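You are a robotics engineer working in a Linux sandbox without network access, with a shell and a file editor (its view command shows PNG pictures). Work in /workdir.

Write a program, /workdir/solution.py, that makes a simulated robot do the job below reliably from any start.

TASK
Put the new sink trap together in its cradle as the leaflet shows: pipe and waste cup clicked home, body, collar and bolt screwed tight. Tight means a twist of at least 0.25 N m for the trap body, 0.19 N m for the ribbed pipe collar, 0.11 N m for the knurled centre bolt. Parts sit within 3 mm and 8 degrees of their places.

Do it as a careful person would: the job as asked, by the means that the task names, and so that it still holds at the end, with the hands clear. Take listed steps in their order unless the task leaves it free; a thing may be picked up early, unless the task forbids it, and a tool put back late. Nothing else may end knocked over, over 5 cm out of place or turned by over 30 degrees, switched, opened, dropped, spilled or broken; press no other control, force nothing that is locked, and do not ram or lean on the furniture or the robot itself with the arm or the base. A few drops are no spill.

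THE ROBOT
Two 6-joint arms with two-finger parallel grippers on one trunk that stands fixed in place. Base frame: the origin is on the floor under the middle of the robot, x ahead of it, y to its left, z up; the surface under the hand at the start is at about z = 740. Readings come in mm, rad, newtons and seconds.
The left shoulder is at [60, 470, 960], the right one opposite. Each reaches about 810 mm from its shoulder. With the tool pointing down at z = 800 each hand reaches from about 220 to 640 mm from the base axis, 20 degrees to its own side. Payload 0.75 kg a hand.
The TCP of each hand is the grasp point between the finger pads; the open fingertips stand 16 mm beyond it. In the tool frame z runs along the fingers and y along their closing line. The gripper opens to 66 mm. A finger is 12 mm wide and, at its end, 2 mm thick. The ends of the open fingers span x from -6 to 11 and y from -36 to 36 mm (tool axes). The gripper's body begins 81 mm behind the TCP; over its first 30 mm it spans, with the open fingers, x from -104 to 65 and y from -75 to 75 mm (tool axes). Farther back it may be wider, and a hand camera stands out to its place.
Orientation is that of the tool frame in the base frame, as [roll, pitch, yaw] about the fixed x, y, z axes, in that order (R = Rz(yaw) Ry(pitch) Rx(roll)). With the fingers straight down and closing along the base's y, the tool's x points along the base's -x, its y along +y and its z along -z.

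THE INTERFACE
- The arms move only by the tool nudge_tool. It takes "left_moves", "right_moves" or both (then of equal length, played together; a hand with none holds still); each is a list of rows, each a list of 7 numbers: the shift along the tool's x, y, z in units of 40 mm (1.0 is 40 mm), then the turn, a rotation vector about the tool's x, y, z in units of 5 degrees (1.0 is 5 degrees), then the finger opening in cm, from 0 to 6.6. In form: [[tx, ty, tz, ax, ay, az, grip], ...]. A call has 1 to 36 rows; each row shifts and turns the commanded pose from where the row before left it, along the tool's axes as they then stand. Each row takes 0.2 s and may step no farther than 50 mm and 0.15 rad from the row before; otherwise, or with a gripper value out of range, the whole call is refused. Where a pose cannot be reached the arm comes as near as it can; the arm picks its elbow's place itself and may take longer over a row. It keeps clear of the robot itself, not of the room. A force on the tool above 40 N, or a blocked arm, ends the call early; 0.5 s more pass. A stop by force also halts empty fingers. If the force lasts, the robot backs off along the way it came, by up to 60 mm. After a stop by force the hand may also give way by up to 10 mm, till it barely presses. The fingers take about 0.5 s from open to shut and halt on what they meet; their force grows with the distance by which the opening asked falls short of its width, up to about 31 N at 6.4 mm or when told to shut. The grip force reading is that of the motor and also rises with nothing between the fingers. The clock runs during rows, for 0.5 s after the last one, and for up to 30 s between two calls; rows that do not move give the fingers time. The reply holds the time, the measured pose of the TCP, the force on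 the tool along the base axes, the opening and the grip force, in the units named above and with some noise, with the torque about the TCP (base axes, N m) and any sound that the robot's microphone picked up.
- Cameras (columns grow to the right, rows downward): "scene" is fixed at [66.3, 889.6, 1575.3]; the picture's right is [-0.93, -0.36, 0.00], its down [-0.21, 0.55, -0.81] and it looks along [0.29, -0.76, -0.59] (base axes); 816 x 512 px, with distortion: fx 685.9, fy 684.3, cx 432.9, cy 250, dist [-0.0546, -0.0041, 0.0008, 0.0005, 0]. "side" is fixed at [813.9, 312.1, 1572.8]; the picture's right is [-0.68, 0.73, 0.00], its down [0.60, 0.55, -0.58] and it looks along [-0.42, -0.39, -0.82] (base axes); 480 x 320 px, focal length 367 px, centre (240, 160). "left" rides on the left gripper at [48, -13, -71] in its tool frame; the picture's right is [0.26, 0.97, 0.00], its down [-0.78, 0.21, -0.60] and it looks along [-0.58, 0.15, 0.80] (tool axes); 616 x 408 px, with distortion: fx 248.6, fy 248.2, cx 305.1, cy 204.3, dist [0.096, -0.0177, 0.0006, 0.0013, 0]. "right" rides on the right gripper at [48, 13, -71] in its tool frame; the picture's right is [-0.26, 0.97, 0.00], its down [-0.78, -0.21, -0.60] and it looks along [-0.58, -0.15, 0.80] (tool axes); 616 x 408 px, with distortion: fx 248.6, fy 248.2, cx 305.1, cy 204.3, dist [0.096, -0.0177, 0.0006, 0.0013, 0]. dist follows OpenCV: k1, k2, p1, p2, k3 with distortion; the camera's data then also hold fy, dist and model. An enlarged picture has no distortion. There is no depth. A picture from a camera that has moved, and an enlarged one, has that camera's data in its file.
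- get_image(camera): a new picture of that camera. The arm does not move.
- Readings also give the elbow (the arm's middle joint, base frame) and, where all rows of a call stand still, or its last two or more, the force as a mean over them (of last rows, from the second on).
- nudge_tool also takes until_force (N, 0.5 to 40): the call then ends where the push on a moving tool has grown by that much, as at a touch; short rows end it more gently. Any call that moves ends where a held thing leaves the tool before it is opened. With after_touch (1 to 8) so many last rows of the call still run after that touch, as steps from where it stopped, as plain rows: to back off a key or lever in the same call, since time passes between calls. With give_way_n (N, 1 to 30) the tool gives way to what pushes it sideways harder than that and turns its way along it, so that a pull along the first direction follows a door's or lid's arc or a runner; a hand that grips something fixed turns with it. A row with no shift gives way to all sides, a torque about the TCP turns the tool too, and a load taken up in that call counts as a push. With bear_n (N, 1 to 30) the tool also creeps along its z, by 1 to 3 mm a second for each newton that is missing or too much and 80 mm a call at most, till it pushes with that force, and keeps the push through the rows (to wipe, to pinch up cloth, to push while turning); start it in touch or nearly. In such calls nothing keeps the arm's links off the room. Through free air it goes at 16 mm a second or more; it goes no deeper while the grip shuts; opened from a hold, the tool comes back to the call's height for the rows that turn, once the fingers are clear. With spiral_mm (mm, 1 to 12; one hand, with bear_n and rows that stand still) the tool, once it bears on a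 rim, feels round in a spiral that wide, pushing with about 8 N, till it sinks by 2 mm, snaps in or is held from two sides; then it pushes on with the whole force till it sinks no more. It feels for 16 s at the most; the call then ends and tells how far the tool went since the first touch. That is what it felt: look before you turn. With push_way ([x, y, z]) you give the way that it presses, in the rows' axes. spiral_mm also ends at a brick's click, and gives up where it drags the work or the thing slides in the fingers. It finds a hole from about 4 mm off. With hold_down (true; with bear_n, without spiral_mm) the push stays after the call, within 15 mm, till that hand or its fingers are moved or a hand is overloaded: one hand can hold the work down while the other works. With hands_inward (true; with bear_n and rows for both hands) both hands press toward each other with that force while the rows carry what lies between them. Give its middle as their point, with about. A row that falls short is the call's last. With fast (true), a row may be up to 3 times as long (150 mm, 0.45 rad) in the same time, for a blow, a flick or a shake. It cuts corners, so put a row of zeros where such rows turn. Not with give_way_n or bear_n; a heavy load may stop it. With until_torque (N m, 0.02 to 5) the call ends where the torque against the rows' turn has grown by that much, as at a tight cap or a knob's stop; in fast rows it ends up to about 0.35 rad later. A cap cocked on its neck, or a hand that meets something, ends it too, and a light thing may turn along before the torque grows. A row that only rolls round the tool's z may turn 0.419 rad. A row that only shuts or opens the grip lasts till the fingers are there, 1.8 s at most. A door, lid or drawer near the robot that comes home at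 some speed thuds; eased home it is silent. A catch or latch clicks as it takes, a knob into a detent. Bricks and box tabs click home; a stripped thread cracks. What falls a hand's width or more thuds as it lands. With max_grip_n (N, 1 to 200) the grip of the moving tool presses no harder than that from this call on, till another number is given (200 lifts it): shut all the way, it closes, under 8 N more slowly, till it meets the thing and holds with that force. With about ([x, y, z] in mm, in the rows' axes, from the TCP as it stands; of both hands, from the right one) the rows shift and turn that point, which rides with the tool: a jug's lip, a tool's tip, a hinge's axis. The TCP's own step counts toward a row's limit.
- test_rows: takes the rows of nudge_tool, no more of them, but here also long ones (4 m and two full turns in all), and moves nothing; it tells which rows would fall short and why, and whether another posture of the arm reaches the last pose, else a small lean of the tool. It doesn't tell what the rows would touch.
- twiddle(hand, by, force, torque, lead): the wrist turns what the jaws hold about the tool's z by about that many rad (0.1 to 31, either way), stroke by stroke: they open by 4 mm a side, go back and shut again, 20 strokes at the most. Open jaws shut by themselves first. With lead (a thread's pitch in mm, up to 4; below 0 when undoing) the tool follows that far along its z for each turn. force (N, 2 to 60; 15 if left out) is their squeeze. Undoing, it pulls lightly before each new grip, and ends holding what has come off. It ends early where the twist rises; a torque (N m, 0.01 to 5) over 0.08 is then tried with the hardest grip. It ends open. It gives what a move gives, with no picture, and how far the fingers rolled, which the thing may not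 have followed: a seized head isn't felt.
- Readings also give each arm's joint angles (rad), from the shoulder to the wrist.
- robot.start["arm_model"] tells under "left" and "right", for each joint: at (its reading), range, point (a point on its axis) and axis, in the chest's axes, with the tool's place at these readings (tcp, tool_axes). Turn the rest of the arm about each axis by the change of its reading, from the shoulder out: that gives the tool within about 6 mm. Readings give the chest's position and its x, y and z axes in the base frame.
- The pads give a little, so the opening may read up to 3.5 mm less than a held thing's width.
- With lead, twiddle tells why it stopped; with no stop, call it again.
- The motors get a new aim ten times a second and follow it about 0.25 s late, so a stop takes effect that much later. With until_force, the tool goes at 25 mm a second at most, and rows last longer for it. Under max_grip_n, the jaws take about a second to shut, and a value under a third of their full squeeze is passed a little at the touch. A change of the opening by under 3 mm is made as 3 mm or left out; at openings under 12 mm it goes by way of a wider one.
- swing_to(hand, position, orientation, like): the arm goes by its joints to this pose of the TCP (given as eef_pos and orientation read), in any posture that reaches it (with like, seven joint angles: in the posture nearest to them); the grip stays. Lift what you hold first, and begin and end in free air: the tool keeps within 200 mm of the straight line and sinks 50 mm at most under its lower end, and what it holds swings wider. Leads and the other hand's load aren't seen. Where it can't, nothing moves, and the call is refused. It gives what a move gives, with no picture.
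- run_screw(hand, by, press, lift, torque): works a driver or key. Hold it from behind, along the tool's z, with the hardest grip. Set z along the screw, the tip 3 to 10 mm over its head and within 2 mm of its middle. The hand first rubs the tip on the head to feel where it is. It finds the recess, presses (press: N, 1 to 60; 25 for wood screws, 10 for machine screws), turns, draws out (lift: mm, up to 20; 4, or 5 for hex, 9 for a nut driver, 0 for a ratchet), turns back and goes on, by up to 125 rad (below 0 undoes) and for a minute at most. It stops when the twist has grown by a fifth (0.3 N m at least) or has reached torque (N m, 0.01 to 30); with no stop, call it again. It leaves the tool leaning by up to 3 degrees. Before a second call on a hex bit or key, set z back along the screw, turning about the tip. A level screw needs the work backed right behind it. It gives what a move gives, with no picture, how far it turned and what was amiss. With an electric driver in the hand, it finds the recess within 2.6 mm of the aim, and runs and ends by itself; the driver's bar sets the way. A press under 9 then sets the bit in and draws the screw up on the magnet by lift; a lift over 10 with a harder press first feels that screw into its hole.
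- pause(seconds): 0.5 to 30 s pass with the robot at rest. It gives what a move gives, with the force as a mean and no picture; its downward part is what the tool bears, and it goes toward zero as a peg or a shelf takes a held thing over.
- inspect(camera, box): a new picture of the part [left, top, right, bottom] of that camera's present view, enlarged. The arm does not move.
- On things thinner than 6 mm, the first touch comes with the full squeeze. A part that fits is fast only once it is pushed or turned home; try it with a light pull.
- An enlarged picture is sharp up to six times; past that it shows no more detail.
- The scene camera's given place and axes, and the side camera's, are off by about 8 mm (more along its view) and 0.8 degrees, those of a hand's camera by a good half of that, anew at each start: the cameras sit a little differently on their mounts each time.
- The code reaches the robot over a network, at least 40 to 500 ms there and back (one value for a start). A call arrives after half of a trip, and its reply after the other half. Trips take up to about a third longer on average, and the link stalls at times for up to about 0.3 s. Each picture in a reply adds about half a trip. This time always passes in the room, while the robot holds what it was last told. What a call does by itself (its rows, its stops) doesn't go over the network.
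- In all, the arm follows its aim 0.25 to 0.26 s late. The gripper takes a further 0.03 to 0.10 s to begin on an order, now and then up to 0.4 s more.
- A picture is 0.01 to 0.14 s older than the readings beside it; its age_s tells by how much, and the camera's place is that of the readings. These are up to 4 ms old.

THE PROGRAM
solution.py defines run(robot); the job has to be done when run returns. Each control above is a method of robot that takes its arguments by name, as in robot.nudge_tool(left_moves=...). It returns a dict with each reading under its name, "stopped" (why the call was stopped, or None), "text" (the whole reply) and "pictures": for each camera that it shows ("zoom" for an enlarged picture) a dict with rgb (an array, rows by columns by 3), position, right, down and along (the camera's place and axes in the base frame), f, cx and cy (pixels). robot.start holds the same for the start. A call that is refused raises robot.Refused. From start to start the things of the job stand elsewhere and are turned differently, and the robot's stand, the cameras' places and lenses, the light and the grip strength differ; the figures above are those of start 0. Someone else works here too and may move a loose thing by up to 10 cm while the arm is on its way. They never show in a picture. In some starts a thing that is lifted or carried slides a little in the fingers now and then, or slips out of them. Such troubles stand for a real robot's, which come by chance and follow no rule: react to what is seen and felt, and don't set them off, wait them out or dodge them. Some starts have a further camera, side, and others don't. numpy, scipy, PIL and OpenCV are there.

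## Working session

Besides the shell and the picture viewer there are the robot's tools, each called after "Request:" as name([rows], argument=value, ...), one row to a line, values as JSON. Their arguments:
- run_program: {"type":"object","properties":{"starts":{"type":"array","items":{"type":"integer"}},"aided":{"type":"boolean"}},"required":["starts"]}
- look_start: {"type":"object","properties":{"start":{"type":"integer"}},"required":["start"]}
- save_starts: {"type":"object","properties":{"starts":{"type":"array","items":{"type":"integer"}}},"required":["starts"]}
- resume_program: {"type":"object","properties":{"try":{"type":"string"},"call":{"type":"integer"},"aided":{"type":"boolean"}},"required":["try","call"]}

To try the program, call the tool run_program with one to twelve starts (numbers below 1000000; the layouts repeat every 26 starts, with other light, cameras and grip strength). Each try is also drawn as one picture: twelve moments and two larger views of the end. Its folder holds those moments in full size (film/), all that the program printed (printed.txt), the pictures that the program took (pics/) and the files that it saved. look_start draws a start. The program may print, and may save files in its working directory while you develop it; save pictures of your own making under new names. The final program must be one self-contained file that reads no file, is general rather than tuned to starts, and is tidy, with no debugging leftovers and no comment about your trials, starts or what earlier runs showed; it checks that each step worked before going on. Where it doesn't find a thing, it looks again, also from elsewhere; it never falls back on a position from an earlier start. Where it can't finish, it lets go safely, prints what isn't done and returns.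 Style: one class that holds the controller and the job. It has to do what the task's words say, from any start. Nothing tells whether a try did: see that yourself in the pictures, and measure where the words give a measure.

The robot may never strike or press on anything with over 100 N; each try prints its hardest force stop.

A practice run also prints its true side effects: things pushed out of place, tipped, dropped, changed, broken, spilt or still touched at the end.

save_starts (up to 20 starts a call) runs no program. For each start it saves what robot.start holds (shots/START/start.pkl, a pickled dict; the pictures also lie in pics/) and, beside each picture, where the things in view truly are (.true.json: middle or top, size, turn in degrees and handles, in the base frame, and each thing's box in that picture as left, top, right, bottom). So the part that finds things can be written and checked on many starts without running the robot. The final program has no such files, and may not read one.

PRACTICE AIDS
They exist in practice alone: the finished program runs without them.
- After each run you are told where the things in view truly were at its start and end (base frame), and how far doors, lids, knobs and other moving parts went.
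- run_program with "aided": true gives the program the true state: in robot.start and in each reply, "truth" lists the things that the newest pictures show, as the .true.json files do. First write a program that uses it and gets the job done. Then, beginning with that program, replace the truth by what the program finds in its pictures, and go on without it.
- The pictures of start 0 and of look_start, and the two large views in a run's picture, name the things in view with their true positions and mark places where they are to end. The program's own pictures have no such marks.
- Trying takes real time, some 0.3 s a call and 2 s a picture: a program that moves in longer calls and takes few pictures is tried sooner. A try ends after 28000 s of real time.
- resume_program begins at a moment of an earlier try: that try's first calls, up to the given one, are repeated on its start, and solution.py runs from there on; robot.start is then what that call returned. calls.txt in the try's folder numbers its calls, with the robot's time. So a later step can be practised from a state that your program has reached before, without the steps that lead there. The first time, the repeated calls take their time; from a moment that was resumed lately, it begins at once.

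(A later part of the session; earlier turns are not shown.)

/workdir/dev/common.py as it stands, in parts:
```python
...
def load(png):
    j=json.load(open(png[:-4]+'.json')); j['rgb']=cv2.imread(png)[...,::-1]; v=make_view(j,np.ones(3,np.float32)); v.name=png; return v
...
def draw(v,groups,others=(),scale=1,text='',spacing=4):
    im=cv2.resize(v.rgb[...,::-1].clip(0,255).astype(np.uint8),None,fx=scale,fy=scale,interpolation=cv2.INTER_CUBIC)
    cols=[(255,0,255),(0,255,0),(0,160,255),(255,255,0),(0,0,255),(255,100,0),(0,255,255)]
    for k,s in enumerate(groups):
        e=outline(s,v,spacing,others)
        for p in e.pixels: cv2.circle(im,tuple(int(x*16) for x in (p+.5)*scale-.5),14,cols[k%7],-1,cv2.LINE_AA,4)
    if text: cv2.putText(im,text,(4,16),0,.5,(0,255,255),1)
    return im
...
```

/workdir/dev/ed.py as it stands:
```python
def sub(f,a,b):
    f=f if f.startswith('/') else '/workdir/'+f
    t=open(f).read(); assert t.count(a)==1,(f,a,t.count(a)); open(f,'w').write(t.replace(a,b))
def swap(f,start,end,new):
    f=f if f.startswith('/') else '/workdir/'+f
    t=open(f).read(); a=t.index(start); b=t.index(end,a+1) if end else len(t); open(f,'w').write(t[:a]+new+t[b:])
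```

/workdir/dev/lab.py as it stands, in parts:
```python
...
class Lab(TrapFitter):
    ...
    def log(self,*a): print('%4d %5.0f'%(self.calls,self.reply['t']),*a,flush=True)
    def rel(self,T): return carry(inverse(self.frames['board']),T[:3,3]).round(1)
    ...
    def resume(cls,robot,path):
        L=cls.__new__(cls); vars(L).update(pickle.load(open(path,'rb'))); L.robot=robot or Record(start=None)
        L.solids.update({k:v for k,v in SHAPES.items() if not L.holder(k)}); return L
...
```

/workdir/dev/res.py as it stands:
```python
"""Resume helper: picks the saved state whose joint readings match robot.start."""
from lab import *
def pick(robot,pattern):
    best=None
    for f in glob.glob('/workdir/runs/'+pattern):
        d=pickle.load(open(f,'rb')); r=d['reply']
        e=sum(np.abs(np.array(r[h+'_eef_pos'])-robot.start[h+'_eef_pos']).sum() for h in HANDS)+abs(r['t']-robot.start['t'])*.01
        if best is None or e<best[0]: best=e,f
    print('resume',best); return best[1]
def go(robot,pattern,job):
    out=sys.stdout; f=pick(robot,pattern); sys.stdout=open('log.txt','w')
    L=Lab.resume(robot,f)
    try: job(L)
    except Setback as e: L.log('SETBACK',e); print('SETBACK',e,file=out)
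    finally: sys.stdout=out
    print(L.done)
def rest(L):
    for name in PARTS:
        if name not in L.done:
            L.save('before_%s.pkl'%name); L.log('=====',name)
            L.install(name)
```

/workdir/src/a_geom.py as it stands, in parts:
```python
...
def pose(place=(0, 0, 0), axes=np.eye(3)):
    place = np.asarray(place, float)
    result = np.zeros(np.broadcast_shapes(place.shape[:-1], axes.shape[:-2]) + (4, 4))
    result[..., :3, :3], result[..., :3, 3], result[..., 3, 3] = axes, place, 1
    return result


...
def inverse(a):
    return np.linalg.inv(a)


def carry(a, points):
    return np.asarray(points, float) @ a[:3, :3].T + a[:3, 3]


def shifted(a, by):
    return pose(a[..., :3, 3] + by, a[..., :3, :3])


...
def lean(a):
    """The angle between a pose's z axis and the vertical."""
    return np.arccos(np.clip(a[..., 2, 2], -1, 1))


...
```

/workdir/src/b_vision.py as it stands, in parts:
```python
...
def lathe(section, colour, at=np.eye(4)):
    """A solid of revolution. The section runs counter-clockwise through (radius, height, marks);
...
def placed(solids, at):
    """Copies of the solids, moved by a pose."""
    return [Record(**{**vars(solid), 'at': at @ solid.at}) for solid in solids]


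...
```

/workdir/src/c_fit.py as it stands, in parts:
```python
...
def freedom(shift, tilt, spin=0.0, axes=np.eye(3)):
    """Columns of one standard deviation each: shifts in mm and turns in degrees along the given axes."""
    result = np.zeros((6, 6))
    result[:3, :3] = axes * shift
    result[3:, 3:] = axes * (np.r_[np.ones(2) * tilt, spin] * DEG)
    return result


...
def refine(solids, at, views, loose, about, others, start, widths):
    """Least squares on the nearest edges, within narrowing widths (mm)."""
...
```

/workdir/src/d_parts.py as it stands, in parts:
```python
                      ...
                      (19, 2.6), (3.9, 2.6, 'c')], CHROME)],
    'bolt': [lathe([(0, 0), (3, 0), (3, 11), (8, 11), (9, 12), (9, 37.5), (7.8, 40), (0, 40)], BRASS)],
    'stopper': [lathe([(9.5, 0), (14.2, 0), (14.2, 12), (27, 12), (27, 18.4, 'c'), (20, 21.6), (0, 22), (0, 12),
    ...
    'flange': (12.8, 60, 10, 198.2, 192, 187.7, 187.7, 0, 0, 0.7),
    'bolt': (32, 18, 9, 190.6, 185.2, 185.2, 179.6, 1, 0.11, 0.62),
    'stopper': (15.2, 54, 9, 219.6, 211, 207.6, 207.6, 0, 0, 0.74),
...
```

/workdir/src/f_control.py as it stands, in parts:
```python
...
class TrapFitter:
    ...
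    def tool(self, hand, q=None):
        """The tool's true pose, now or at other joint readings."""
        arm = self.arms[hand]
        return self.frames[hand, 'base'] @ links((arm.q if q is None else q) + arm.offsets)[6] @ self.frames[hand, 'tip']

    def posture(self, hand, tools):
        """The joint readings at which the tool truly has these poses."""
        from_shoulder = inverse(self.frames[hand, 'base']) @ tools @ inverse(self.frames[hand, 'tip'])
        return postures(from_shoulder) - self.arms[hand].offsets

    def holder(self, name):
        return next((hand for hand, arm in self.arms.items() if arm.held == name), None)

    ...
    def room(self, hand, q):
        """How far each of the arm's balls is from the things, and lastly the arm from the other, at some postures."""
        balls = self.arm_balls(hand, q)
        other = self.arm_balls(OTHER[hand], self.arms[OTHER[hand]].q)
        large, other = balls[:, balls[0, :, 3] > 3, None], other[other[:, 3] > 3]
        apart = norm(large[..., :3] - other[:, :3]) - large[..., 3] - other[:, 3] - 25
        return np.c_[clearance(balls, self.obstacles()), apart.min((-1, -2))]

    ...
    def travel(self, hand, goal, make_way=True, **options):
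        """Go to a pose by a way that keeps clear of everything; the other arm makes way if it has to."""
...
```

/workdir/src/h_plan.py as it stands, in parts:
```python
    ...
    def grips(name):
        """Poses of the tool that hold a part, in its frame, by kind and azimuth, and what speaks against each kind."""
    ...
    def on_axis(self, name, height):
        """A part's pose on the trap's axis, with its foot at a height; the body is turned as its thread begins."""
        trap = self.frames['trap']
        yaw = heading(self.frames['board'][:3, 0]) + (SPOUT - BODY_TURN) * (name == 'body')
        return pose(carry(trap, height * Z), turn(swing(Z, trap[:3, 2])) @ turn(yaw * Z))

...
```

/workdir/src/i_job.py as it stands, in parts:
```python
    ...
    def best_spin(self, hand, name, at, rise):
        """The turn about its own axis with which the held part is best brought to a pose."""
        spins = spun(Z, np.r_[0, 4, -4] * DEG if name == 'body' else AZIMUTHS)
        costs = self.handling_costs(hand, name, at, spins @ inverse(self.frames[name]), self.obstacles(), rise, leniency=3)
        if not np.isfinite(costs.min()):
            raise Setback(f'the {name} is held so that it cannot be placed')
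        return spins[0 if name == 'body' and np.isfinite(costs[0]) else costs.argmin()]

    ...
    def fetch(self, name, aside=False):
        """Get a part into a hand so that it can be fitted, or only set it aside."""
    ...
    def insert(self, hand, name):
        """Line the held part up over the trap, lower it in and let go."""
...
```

View /tmp/s.jpg

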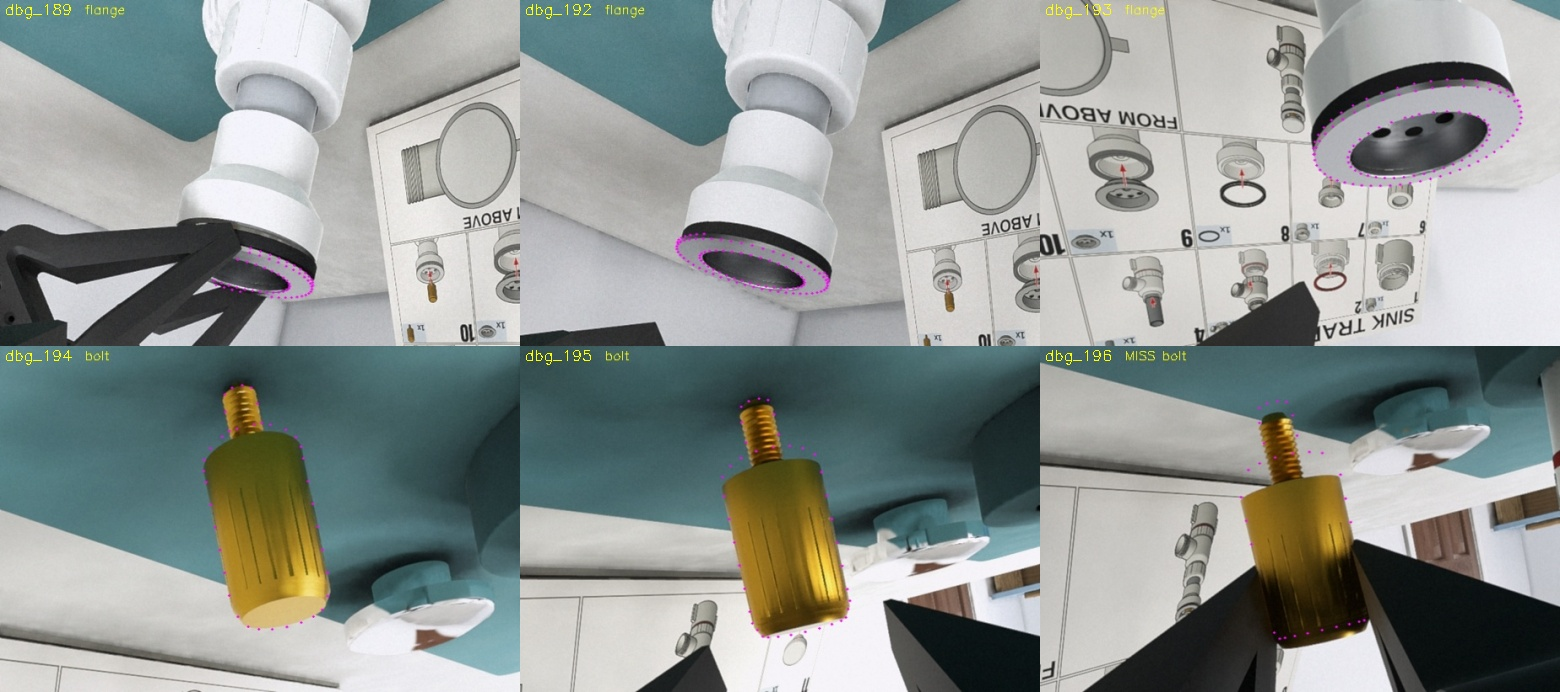

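```bash
cd /workdir; cat > dev/t_profile.py <<'E'
import sys; sys.path.insert(0,'/workdir/dev')
from lab import *
def profile(vs,guesses,shape,p0,free,spread=6,span=1.2,loose=freedom(6,5)):
    p0=np.array(p0,float); ats=[]
    for v,g in zip(vs,guesses):
        rs=[fit(shape(p0),shifted(g,np.random.default_rng(j).normal(size=3)*spread),[v],loose) for j in range(25)]
        best=max(rs,key=lambda r:r.score*(r.count>40)); print('%.2f'%best.score,best.pose[:3,3],best.pose[:2,2]/DEG); ats.append(best.pose)
    def rate(p,show=False):
        rs=[refine(shape(p),at,[v],freedom(1,1.5),at[:3,3],(),np.zeros(6),(0.9,0.5,0.3,0.2)) for v,at in zip(vs,ats)]
        if show:
            print(p,[round(r.score,2) for r in rs],[r.pose[:2,2]/DEG for r in rs]); cv2.imwrite('/tmp/s.jpg',np.hstack([draw(v,[placed(shape(p),r.pose)],scale=1.5,spacing=5)[:,170:760] for v,r in zip(vs,rs)]))
        return -np.mean([r.score for r in rs])
    for it in range(3):
        for i in free:
            c=[p0+np.eye(len(p0))[i]*d for d in np.linspace(-span,span,13)]; s=[rate(p)+.003*abs(p-p0).sum() for p in c]; p0=c[np.argmin(s)]
            if it==2: print(i,np.round(s,2))
    rate(p0,True)
E
cat > /tmp/t2.py <<'E'
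import sys; sys.path.insert(0,'/workdir/dev')
from t_profile import *
L=Lab.resume(None,'/workdir/runs/056_start10/before_bolt.pkl')
vs=[load(f) for f in sorted(glob.glob('/workdir/runs/056_start10/pics/*.png'))[-3:]]
def shape(p):
    rt,rs,h1,R,h2,r2=p
    return [lathe([(0,0),(rt,0),(rs,1),(rs,h1),(R,h1),(R,h2),(r2,40),(0,40)],BRASS)]
g=pose(L.frames['bolt'][:3,3])
profile(vs,[g,g,shifted(g,29*Z)],shape,[2.3,2.9,13,9,38,7.8],range(6))
E
python /tmp/t2.py
```

```text
0.78 [592.87  12.78 757.6 ] [ 1.09 -2.64]
0.81 [594.27  11.89 758.47] [ 1.33 -2.2 ]
0.71 [595.43  10.79 788.35] [ 0.72 -2.1 ]
0 [-0.7  -0.69 -0.7  -0.7  -0.71 -0.71 -0.73 -0.7  -0.69 -0.68 -0.67 -0.66 -0.65]
1 [-0.66 -0.66 -0.68 -0.68 -0.7  -0.72 -0.73 -0.68 -0.63 -0.62 -0.63 -0.62 -0.61]
2 [-0.56 -0.57 -0.56 -0.6  -0.64 -0.7  -0.73 -0.71 -0.67 -0.62 -0.61 -0.59 -0.6 ]
3 [-0.43 -0.45 -0.45 -0.48 -0.5  -0.56 -0.73 -0.64 -0.48 -0.42 -0.37 -0.34 -0.34]
4 [-0.7  -0.7  -0.7  -0.71 -0.72 -0.72 -0.73 -0.72 -0.71 -0.7  -0.69 -0.67 -0.67]
5 [-0.64 -0.65 -0.66 -0.67 -0.7  -0.72 -0.73 -0.7  -0.67 -0.63 -0.61 -0.6  -0.58]
[ 2.1  2.9 13.   9.  37.8  7.8] [0.8, 0.68, 0.7] [array([ 1.25, -2.39]), array([ 1.39, -2.07]), array([ 0.78, -2.04])]
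```

View /tmp/s.jpg

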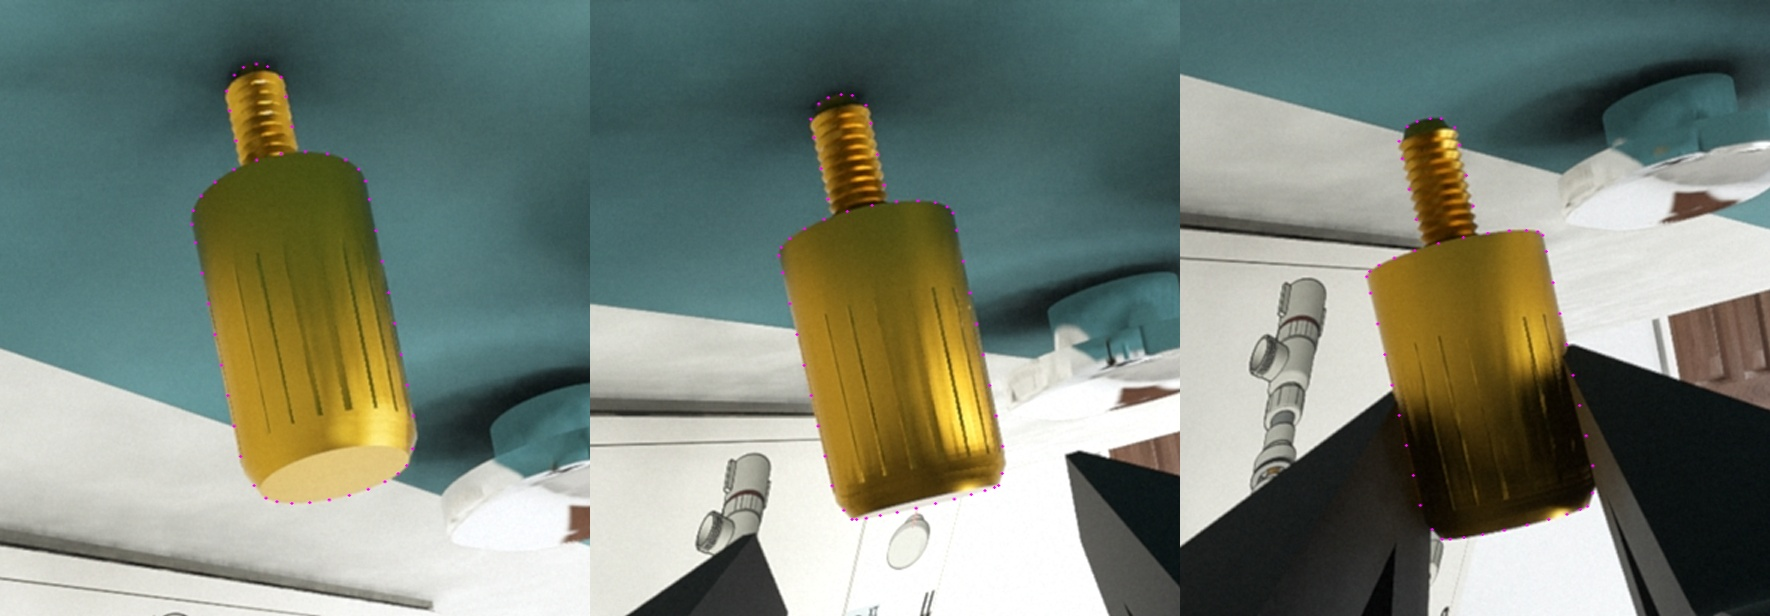

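```bash
cd /workdir; python - <<'E'
import sys; sys.path.insert(0,'dev')
from ed import *
sub('src/d_parts.py',"[(0, 0), (3, 0), (3, 11), (8, 11), (9, 12), (9, 37.5), (7.8, 40), (0, 40)]","[(0, 0), (2.1, 0), (2.9, 1), (2.9, 13), (9, 13), (9, 37.8), (7.8, 40, 'c'), (0, 40)]")
sub('src/d_parts.py',"'bolt': (32, 18, 9, 190.6, 185.2, 185.2, 179.6, 1,","'bolt': (33, 18, 9, 190.3, 184, 184, 177.3, 1.25,")
E
cat > solution.py <<'E'
import sys; sys.path.insert(0,'/workdir/dev')
from res import *
def job(L):
    L.frames['bolt']=pose(L.frames['bolt'][:3,3]); rest(L)
def run(robot): go(robot,'056_*/before_bolt.pkl',job)
E
```

```text
(no output)
```

Request:
resume_program(try="056_start10", call=536)

```text
start 10: the program ran to its end; ended at 1287 s after 365 calls; force stops 0; side effects: trap stopper is still touched; picture: runs/057_start10/film.png
truly, at the start (base frame, mm): red bowl seal middle [400.0, 235.0, 761.0], turned -90.0 degrees; blue pipe washer middle [535.0, 255.0, 762.0], turned -90.0 degrees; black waste gasket middle [395.0, -80.0, 761.0], turned -90.0 degrees; waste flange middle [445.0, -233.0, 757.0], turned 144.0 degrees; domed stopper middle [604.0, 139.0, 761.0], turned -177.0 degrees; trap body middle [334.0, 380.0, 790.0], turned 3.0 degrees; tail pipe middle [620.0, 258.0, 797.0], turned 10.0 degrees; ribbed pipe collar middle [407.0, 139.0, 761.0], turned -26.0 degrees; waste cup middle [324.0, 52.0, 773.0], turned 164.0 degrees; knurled centre bolt middle [587.0, 7.0, 770.0], turned -99.0 degrees; trap bowl middle [525.0, 95.0, 778.0], turned -90.0 degrees; teal trap board middle [480.0, 95.0, 755.0], turned -90.0 degrees
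truly, at the end (base frame, mm): black waste gasket middle [525.0, 95.0, 948.0], turned 152.0 degrees; waste flange middle [525.0, 95.0, 945.0], turned -73.0 degrees; domed stopper middle [604.0, 138.0, 790.0], turned -177.0 degrees; trap body middle [525.0, 80.0, 834.0], turned -90.0 degrees; tail pipe middle [525.0, 95.0, 872.0], turned -111.0 degrees; ribbed pipe collar middle [525.0, 95.0, 874.0], turned 21.0 degrees; waste cup middle [525.0, 95.0, 925.0], turned 69.0 degrees; knurled centre bolt middle [525.0, 95.0, 947.0], turned 47.0 degrees; trap bowl middle [525.0, 95.0, 778.0], turned -92.0 degrees; teal trap board middle [480.0, 95.0, 755.0], turned -90.0 degrees; leaflet middle [819.0, 118.0, 873.0], turned -91.0 degrees
resume (np.float64(0.9049999999999346), '/workdir/runs/056_start10/before_bolt.pkl')
SETBACK there is no free way for the arm
['seal', 'body', 'pipe', 'washer', 'collar', 'cup', 'gasket', 'flange', 'bolt']
```

```bash
cd /workdir; cut -c1-220 runs/057_start10/log.txt
```

```text
 536   783 ===== bolt
 536   783 plan bolt (False,) {} right 4.0 t55
 538   790   see bolt right 0.79 n116 st1.1 at [ 61.5 -88.7   0.4] tilt [-0.1 -0.2]  #194
 540   792   see bolt right 0.70 n116 st2.0 at [ 61.6 -88.7   0.3] tilt [-0.1 -0.2]  #195
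 541   794   settle True  [-0.3 -0.2 -1.1] 0.3deg
 542   795   shut right bolt gap 16.2 gf 33 F [-3.2, -2.3, 1.3] Tz 0.00 tcp [ 59.3 -93.4  40.1]
 544   797   see bolt right 0.85 n98 st0.4 at [ 60.9 -87.2  29.1] tilt [-0.1 -0.6]  #196
 547   804   see trap right 0.61 n283 st0.6 at [-0.9 -0.7  0.3] tilt [-0.  -0.2] yaw 0.1 #197
 547   804   see bolt right 0.92 n98 st0.1 at [  0.1  -1.6 215.9] tilt [ 0.2 -0.3]  #198
 548   804   see trap left 0.69 n663 st3.9 at [-0.7 -0.6  0.3] tilt [-0.  -0.1] yaw 0.1 #199
 548   804   see bolt left 0.82 n92 st0.8 at [  0.2  -1.6 216.1] tilt [ 0.2 -0.4]  #200
 550   807   see trap left 0.71 n707 st2.5 at [-0.6 -0.5  0.4] tilt [-0.1 -0.1] yaw 0.2 #201
 550   807   see bolt left 0.74 n90 st0.3 at [ -0.2  -0.4 198.2] tilt [ 0.  -0.4]  #202
 553   810   lower gate 6.0: 0.8/13.6 0.9/4.4 0.2/5.2 -> 1.5/-1.4 F [2.6, 1.7, 0.2] gap 16.2
 554   810   see trap left 0.71 n684 st5.1 at [-0.8 -0.6  0.4] tilt [-0.2 -0.2] yaw 0.2 #203
 554   810   see bolt left 0.68 n46 st0.4 at [ -1.5  -1.5 183.4] tilt [ 0.1 -0.4]  #204
 554   810   lower gate 99.0:  -> 0.3/-1.0 F [2.6, 1.7, 0.2] gap 16.2
 554   810   open right bolt at [ -1.5  -1.5 183.4] gap 16.2 gf 33 F [2.6, 1.7, 0.2] Tz 0.02 tcp [ -5.4  -6.4 223.2]
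 558   815   see trap left 0.71 n685 st4.3 at [-0.9 -0.3  0.4] tilt [-0.2  0. ] yaw 0.2 #205
 559   815   see trap right 0.63 n339 st1.8 at [-0.9 -0.5  0.4] tilt [-0.1 -0.1] yaw 0.2 #206
 559   815   see bolt left 0.75 n74 st0.0 at [ -1.1  -1.2 182.7] tilt [-0.  -0.2]  #207
 559   815   see bolt right 0.83 n98 st0.8 at [ -1.2  -1.  182.8] tilt [ 0. -0.]  #208
 563   833   see trap left 0.59 n392 st1.6 at [-0.9 -0.5  0.3] tilt [-0.1 -0.2] yaw 0.2 #209
 563   833   see bolt left 0.82 n102 st0.2 at [ -1.1  -1.  182.8] tilt [ 0.  -0.1]  #210
 566   837   settle True 2.0/1.5 0.5/-1.7 [0.1 0.9 0.5] 0.4deg
 567   838   shut left bolt gap 16.5 gf 33 F [-1.3, 1.5, -0.9] Tz -0.02 tcp [ -3.2  -0.8 226.3]
 569   843   stroke bolt 97 z 182.1 yaw -112 gap 16.5 [0.05] twist -0.02
 575   855   stroke bolt 97 z 181.8 yaw 150 gap 16.2 [0.04] twist -0.02
 579   861   see trap right 0.70 n668 st2.9 at [-1.2 -0.7  0.3] tilt [-0.1 -0.2] yaw 0.2 #211
 579   861   MISS bolt right 0.83 n22 st0.2 at [ -0.9  -0.9 182.1] tilt [ 0.  -0.1]  #212
 580   861   see trap left 0.57 n453 st0.8 at [-1.2 -0.5  0.3] tilt [-0.  -0.1] yaw 0.2 #213
 580   861   see bolt left 0.86 n100 st0.1 at [ -0.9  -0.7 182.2] tilt [-0.  -0.1]  #214
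 583   868   stroke bolt 97 z 181.6 yaw 53 gap 16.2 [0.05] twist 0.00
 589   880   stroke bolt 97 z 181.2 yaw -45 gap 16.2 [0.01] twist -0.04
 595   891   stroke bolt 97 z 180.9 yaw -142 gap 16.5 [0.06] twist 0.01
 599   897   see trap right 0.68 n654 st4.2 at [-1.  -0.8  0.3] tilt [ 0.1 -0.2] yaw 0.2 #215
 599   897   MISS bolt right 0.75 n17 st0.3 at [ -0.7  -0.6 181.2] tilt [-0.  -0.1]  #216
 600   897   see trap left 0.49 n441 st1.1 at [-0.9 -0.7  0.3] tilt [ 0.1 -0.3] yaw 0.2 #217
 600   897   see bolt left 0.85 n100 st1.6 at [ -0.5  -1.  181.3] tilt [ 0.  -0.1]  #218
 603   904   stroke bolt 97 z 180.7 yaw 121 gap 16.5 [0.04] twist -0.01
 609   916   stroke bolt 97 z 180.4 yaw 24 gap 16.2 [0.06] twist 0.01
 615   928   stroke bolt 97 z 180.0 yaw -74 gap 16.2 [0.04] twist -0.01
 619   934   see trap right 0.68 n649 st1.0 at [-1.1 -0.7  0.3] tilt [-0.  -0.2] yaw 0.2 #219
 619   934   MISS bolt right 0.83 n16 st0.5 at [ -0.4  -1.  180.3] tilt [ 0.  -0.1]  #220
 620   934   see trap left 0.58 n436 st0.2 at [-1.2 -0.8  0.3] tilt [-0.  -0.2] yaw 0.2 #221
 620   934   see bolt left 0.83 n100 st0.2 at [ -0.5  -1.1 180.5] tilt [ 0. -0.]  #222
 623   941   stroke bolt 97 z 179.9 yaw -171 gap 16.5 [0.03] twist -0.02
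 629   952   stroke bolt 97 z 179.5 yaw 91 gap 16.5 [0.07] twist 0.02
 635   964   stroke bolt 97 z 179.2 yaw -6 gap 16.2 [0.03] twist -0.02
 639   970   see trap right 0.69 n649 st0.2 at [-1.1 -0.8  0.3] tilt [-0.  -0.2] yaw 0.2 #223
 639   970   MISS bolt right 0.73 n15 st0.3 at [ -0.5  -1.1 179.5] tilt [ 0. -0.]  #224
 640   970   see trap left 0.53 n443 st0.4 at [-1.1 -0.8  0.3] tilt [-0.  -0.2] yaw 0.2 #225
 640   970   see bolt left 0.84 n100 st0.1 at [ -0.5  -1.2 179.6] tilt [0. 0.]  #226
 643   977   stroke bolt 97 z 179.0 yaw -103 gap 16.2 [0.07] twist 0.02
 649   989   stroke bolt 97 z 178.6 yaw 160 gap 16.5 [0.03] twist -0.02
 667  1010   stroke bolt 97 z 178.3 yaw 63 gap 16.5 [0.05, 0.04, 0.11, 0.04, 0.03, 0.05, 0.05, 0.03, 0.04, 0.07, 0.08, 0.06, 0.05] twist 0.00
 671  1016   see trap right 0.65 n647 st1.5 at [-1.1 -0.8  0.3] tilt [-0.  -0.1] yaw 0.2 #227
 671  1016   MISS bolt right 0.82 n14 st0.4 at [ -0.6  -1.1 178.6] tilt [-0.  0.]  #228
 672  1016   see trap left 0.55 n444 st2.3 at [-1.1 -0.8  0.3] tilt [-0.1  0. ] yaw 0.2 #229
 672  1016   see bolt left 0.81 n92 st0.2 at [ -0.6  -0.9 178.8] tilt [ 0.  -0.1]  #230
 687  1033   stroke bolt 97 z 178.1 yaw -35 gap 16.2 [0.03, 0.02, 0.05, 0.03, 0.07, 0.02, 0.0, 0.05, 0.04, 0.02, 0.02, 0.05, 0.03] twist -0.01
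 705  1054   stroke bolt 97 z 177.8 yaw -132 gap 16.2 [0.09, 0.0, 0.08, 0.04, 0.03, 0.03, 0.01, 0.02, 0.06, 0.01, 0.01, 0.01, 0.05] twist 0.01
 723  1077   stroke bolt 97 z 177.4 yaw 131 gap 16.2 [0.03, 0.07, 0.06, 0.06, 0.02, 0.0, 0.03, 0.03, 0.05, 0.08, 0.04, 0.03, 0.05] twist 0.01
 727  1083   see trap right 0.68 n636 st10.4 at [-1.4 -0.8  0.3] tilt [-0.5 -0. ] yaw 0.2 #231
 727  1083   MISS bolt right 0.66 n14 st0.0 at [ -0.8  -1.5 177.6] tilt [ 0.  -0.2]  #232
 728  1083   see trap left 0.53 n433 st3.1 at [-1.4 -0.8  0.3] tilt [-0.6 -0.2] yaw 0.2 #233
 728  1083   see bolt left 0.80 n95 st9.9 at [ -1.9  -1.  178.3] tilt [-0.5  0.2]  #234
 743  1100   stroke bolt 97 z 177.7 yaw 34 gap 16.2 [0.06, 0.05, 0.05, -0.01, 0.03, 0.09, 0.01, 0.05, 0.05, 0.03, 0.03, 0.06, 0.02] twist -0.02
 761  1121   stroke bolt 97 z 177.4 yaw -64 gap 16.2 [0.07, 0.04, 0.05, 0.03, 0.05, 0.03, 0.0, 0.05, 0.03, 0.03, 0.04, 0.04, 0.08] twist 0.04
 779  1143   stroke bolt 97 z 177.0 yaw -161 gap 16.5 [0.09, 0.04, 0.06, 0.04, 0.04, 0.03, 0.01, 0.0, 0.03, 0.04, 0.06, 0.05, 0.04] twist 0.00
 783  1149   see trap right 0.63 n648 st15.9 at [-0.8 -0.9  0.3] tilt [ 0.2 -0.3] yaw 0.2 #235
 783  1149   MISS bolt right 0.06 n13 st0.0 at [ -1.4  -0.3 177.5] tilt [-0.4  0.3]  #236
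 784  1149   see trap left 0.56 n468 st3.3 at [-0.7 -1.   0.3] tilt [ 0.3 -0.3] yaw 0.3 #237
 784  1149   see bolt left 0.79 n80 st10.8 at [ -0.7  -1.5 177.9] tilt [ 0.2 -0.2]  #238
 799  1166   stroke bolt 97 z 177.3 yaw 102 gap 16.5 [0.07, -0.04, 0.08, 0.04, 0.0, 0.01, 0.02, 0.01, 0.0, 0.02, 0.02, 0.06, 0.03] twist -0.01
 817  1188   stroke bolt 97 z 176.9 yaw 4 gap 16.2 [0.08, 0.07, 0.05, 0.02, 0.02, 0.01, 0.03, 0.02, 0.02, 0.0, 0.0, 0.0, 0.06] twist 0.02
 838  1212   stroke bolt 97 z 176.6 yaw -93 gap 16.2 [0.08, 0.07, 0.09, 0.09, 0.12, 0.07, 0.12, 0.12, 0.13, 0.13, 0.15, 0.11, 0.14, 0.11, 0.15, 0.15] twist 0.11
 842  1218   see trap right 0.69 n644 st1.3 at [-0.9 -0.7  0.3] tilt [-0.  -0.3] yaw 0.3 #239
 842  1218   MISS bolt right 0.87 n12 st0.0 at [ -0.6  -1.7 176.9] tilt [ 0.2 -0.2]  #240
 843  1218   see trap left 0.59 n433 st0.7 at [-0.9 -0.7  0.3] tilt [-0.1 -0.3] yaw 0.3 #241
 843  1218   see bolt left 0.84 n80 st0.3 at [ -0.7  -1.6 177.1] tilt [ 0.2 -0.3]  #242
 866  1241   stroke bolt 97 z 176.4 yaw 171 gap 16.2 [0.16, 0.13, 0.12, 0.15, 0.11, 0.15, 0.1, 0.1, 0.11, 0.09, 0.14, 0.14, 0.16, 0.15, 0.17, 0.12, 0.17, 0.15, 0.17, 0.1, 0.15] twist 0.10
 887  1265   stroke bolt 97 z 176.2 yaw 92 gap 16.5 [0.13, 0.17, 0.16, 0.12, 0.15, 0.1, 0.17, 0.1, 0.13, 0.08, 0.11, 0.13, 0.14, 0.16, 0.11, 0.21] twist 0.16
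 891  1269   see trap right 0.69 n665 st0.7 at [-1.  -0.8  0.3] tilt [-0.  -0.2] yaw 0.3 #243
 892  1269   see trap left 0.51 n472 st4.2 at [-1.1 -0.6  0.3] tilt [ 0.1 -0. ] yaw 0.3 #244
 892  1269   see bolt right 0.71 n65 st0.0 at [ -0.8  -0.8 176.6] tilt [-0.1  0. ]  #245
 892  1269   see bolt left 0.82 n82 st0.9 at [ -1.   -1.1 176.7] tilt [ 0.  -0.2]  #246
 892  1269 join bolt [176.47   0.54   0.  ]
 892  1269 ===== stopper
 892  1269 plan stopper (False,) {} left 2.8 t35
 894  1274   see stopper left 0.63 n177 st1.6 at [79.3 42.6 -0.6] tilt [-0.2  1.1]  #247
 896  1276   see stopper left 0.57 n191 st2.7 at [79.2 42.8 -0.5] tilt [-0.4  0.9]  #248
 897  1278   settle True  [ 0.2  0.7 -0.5] 0.2deg
 898  1280   shut left stopper gap 52.5 gf 34 F [-4.8, 0.7, 1.1] Tz 0.04 tcp [79.5 45.7 23.2]
 900  1281   see stopper left 0.64 n176 st1.1 at [78.9 43.3 27.9] tilt [-0.5  0. ]  #249
 901  1287 SETBACK there is no free way for the arm
```

```bash
cd /workdir; cat > dev/fake.py <<'E'
"""A stand-in for planning tests: moves succeed exactly, pictures always agree."""
from lab import *
class Fake(Lab):
    def play(self,hand,aims,**o):
        self.calls+=1; return True
    def follow(self,hand,path,rest=1,relax=False,**o):
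        arm=self.arms[hand]; arm.q=path[-1]; arm.gap=arm.opening if not arm.held else arm.gap; self.calls+=1; self.path=path; return True
    def settle(self,hand,goal,*a,**k): self.arms[hand].q=self.posture(hand,goal); return True
    def lower(self,hand,point,goal,gate):
        t=self.tool(hand); self.arms[hand].q=self.posture(hand,shifted(t,goal-carry(t,point))); return 0
    def check(self,*a): return True
    def look(self,*a,**k): return None
    def see(self,*a,**k): return True
    def check_at_trap(self,*a): return True
    def close_on(self,hand,name): self.arms[hand].gap=PARTS[name].width; self.arms[hand].opening=0
    def set_fingers(self,hand,o,force=200): self.arms[hand].gap=self.arms[hand].opening=o
    def find_on_trap(self,name,c,h): self.frames[name]=self.on_axis(name,h)
    def press(self,*a): return True
    def screw(self,hand,name,grips): self.log('  sweep',hand,len(grips),'t%.0f'%(180-lean(grips[0])/DEG)); return True
E
cat > /tmp/t4.py <<'E'
import sys; sys.path.insert(0,'/workdir/dev')
from fake import *
L=Fake.resume(None,'/workdir/runs/057_start10/before_stopper.pkl')
L.fetch('stopper'); h=L.holder('stopper')
print(L.arms[h].q, L.rel(L.tool(h)), L.tool(h)[:3,2])
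name='stopper'; part=PARTS[name]
spin=L.best_spin(h,name,L.on_axis(name,part.drop+1.5),part.entry-part.drop+20)
goal=L.on_axis(name,part.entry+24)@spin@inverse(L.frames[name])
print(L.posture(h,goal),L.rel(goal),goal[:3,2])
t=time.time()
try: L.travel(h,goal); print(len(L.path))
except Setback as e: print(e)
print(time.time()-t)
print(np.sort(L.room(h,np.array([L.arms[h].q,L.posture(h,goal)])),1)[:,:8])
for up in (30,60,100,150,200,250):
    q=L.posture(h,shifted(L.tool(h),up*Z)); r=L.room(h,q[None])[0]; print(up,q,r.min(),r.argmin())
E
python /tmp/t4.py
```

```text
 892  1269 plan stopper (False,) {} left 2.8 t35
[-0.43  0.9   1.14 -0.6   0.7   1.07] [78.3 45.9 53.6] [ 0.22 -0.53 -0.82]
[-0.67  0.42  1.24 -0.06  0.84  0.08] [ -2.6   1.3 268.1] [ 0.41 -0.4  -0.82]
there is no free way for the arm
1.2812461853027344
[[20.38 21.6  22.71 24.67 25.2  26.42 26.69 26.71]
 [26.07 26.07 26.07 26.07 26.07 26.07 26.07 26.07]]
30 [-0.43  0.85  1.13 -0.56  0.75  1.02] 22.447536438769866 25
60 [-0.43  0.8   1.11 -0.53  0.8   0.97] 23.950070406985326 32
100 [-0.43  0.75  1.06 -0.49  0.89  0.91] 17.94465269357597 25
150 [-0.43  0.72  0.96 -0.44  1.01  0.83] 27.77465448843656 13
200 [-0.43  0.71  0.8  -0.41  1.16  0.75] 47.81292197921141 3
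250 [-0.43  0.78  0.5  -0.38  1.36  0.66] 60.0 0
```

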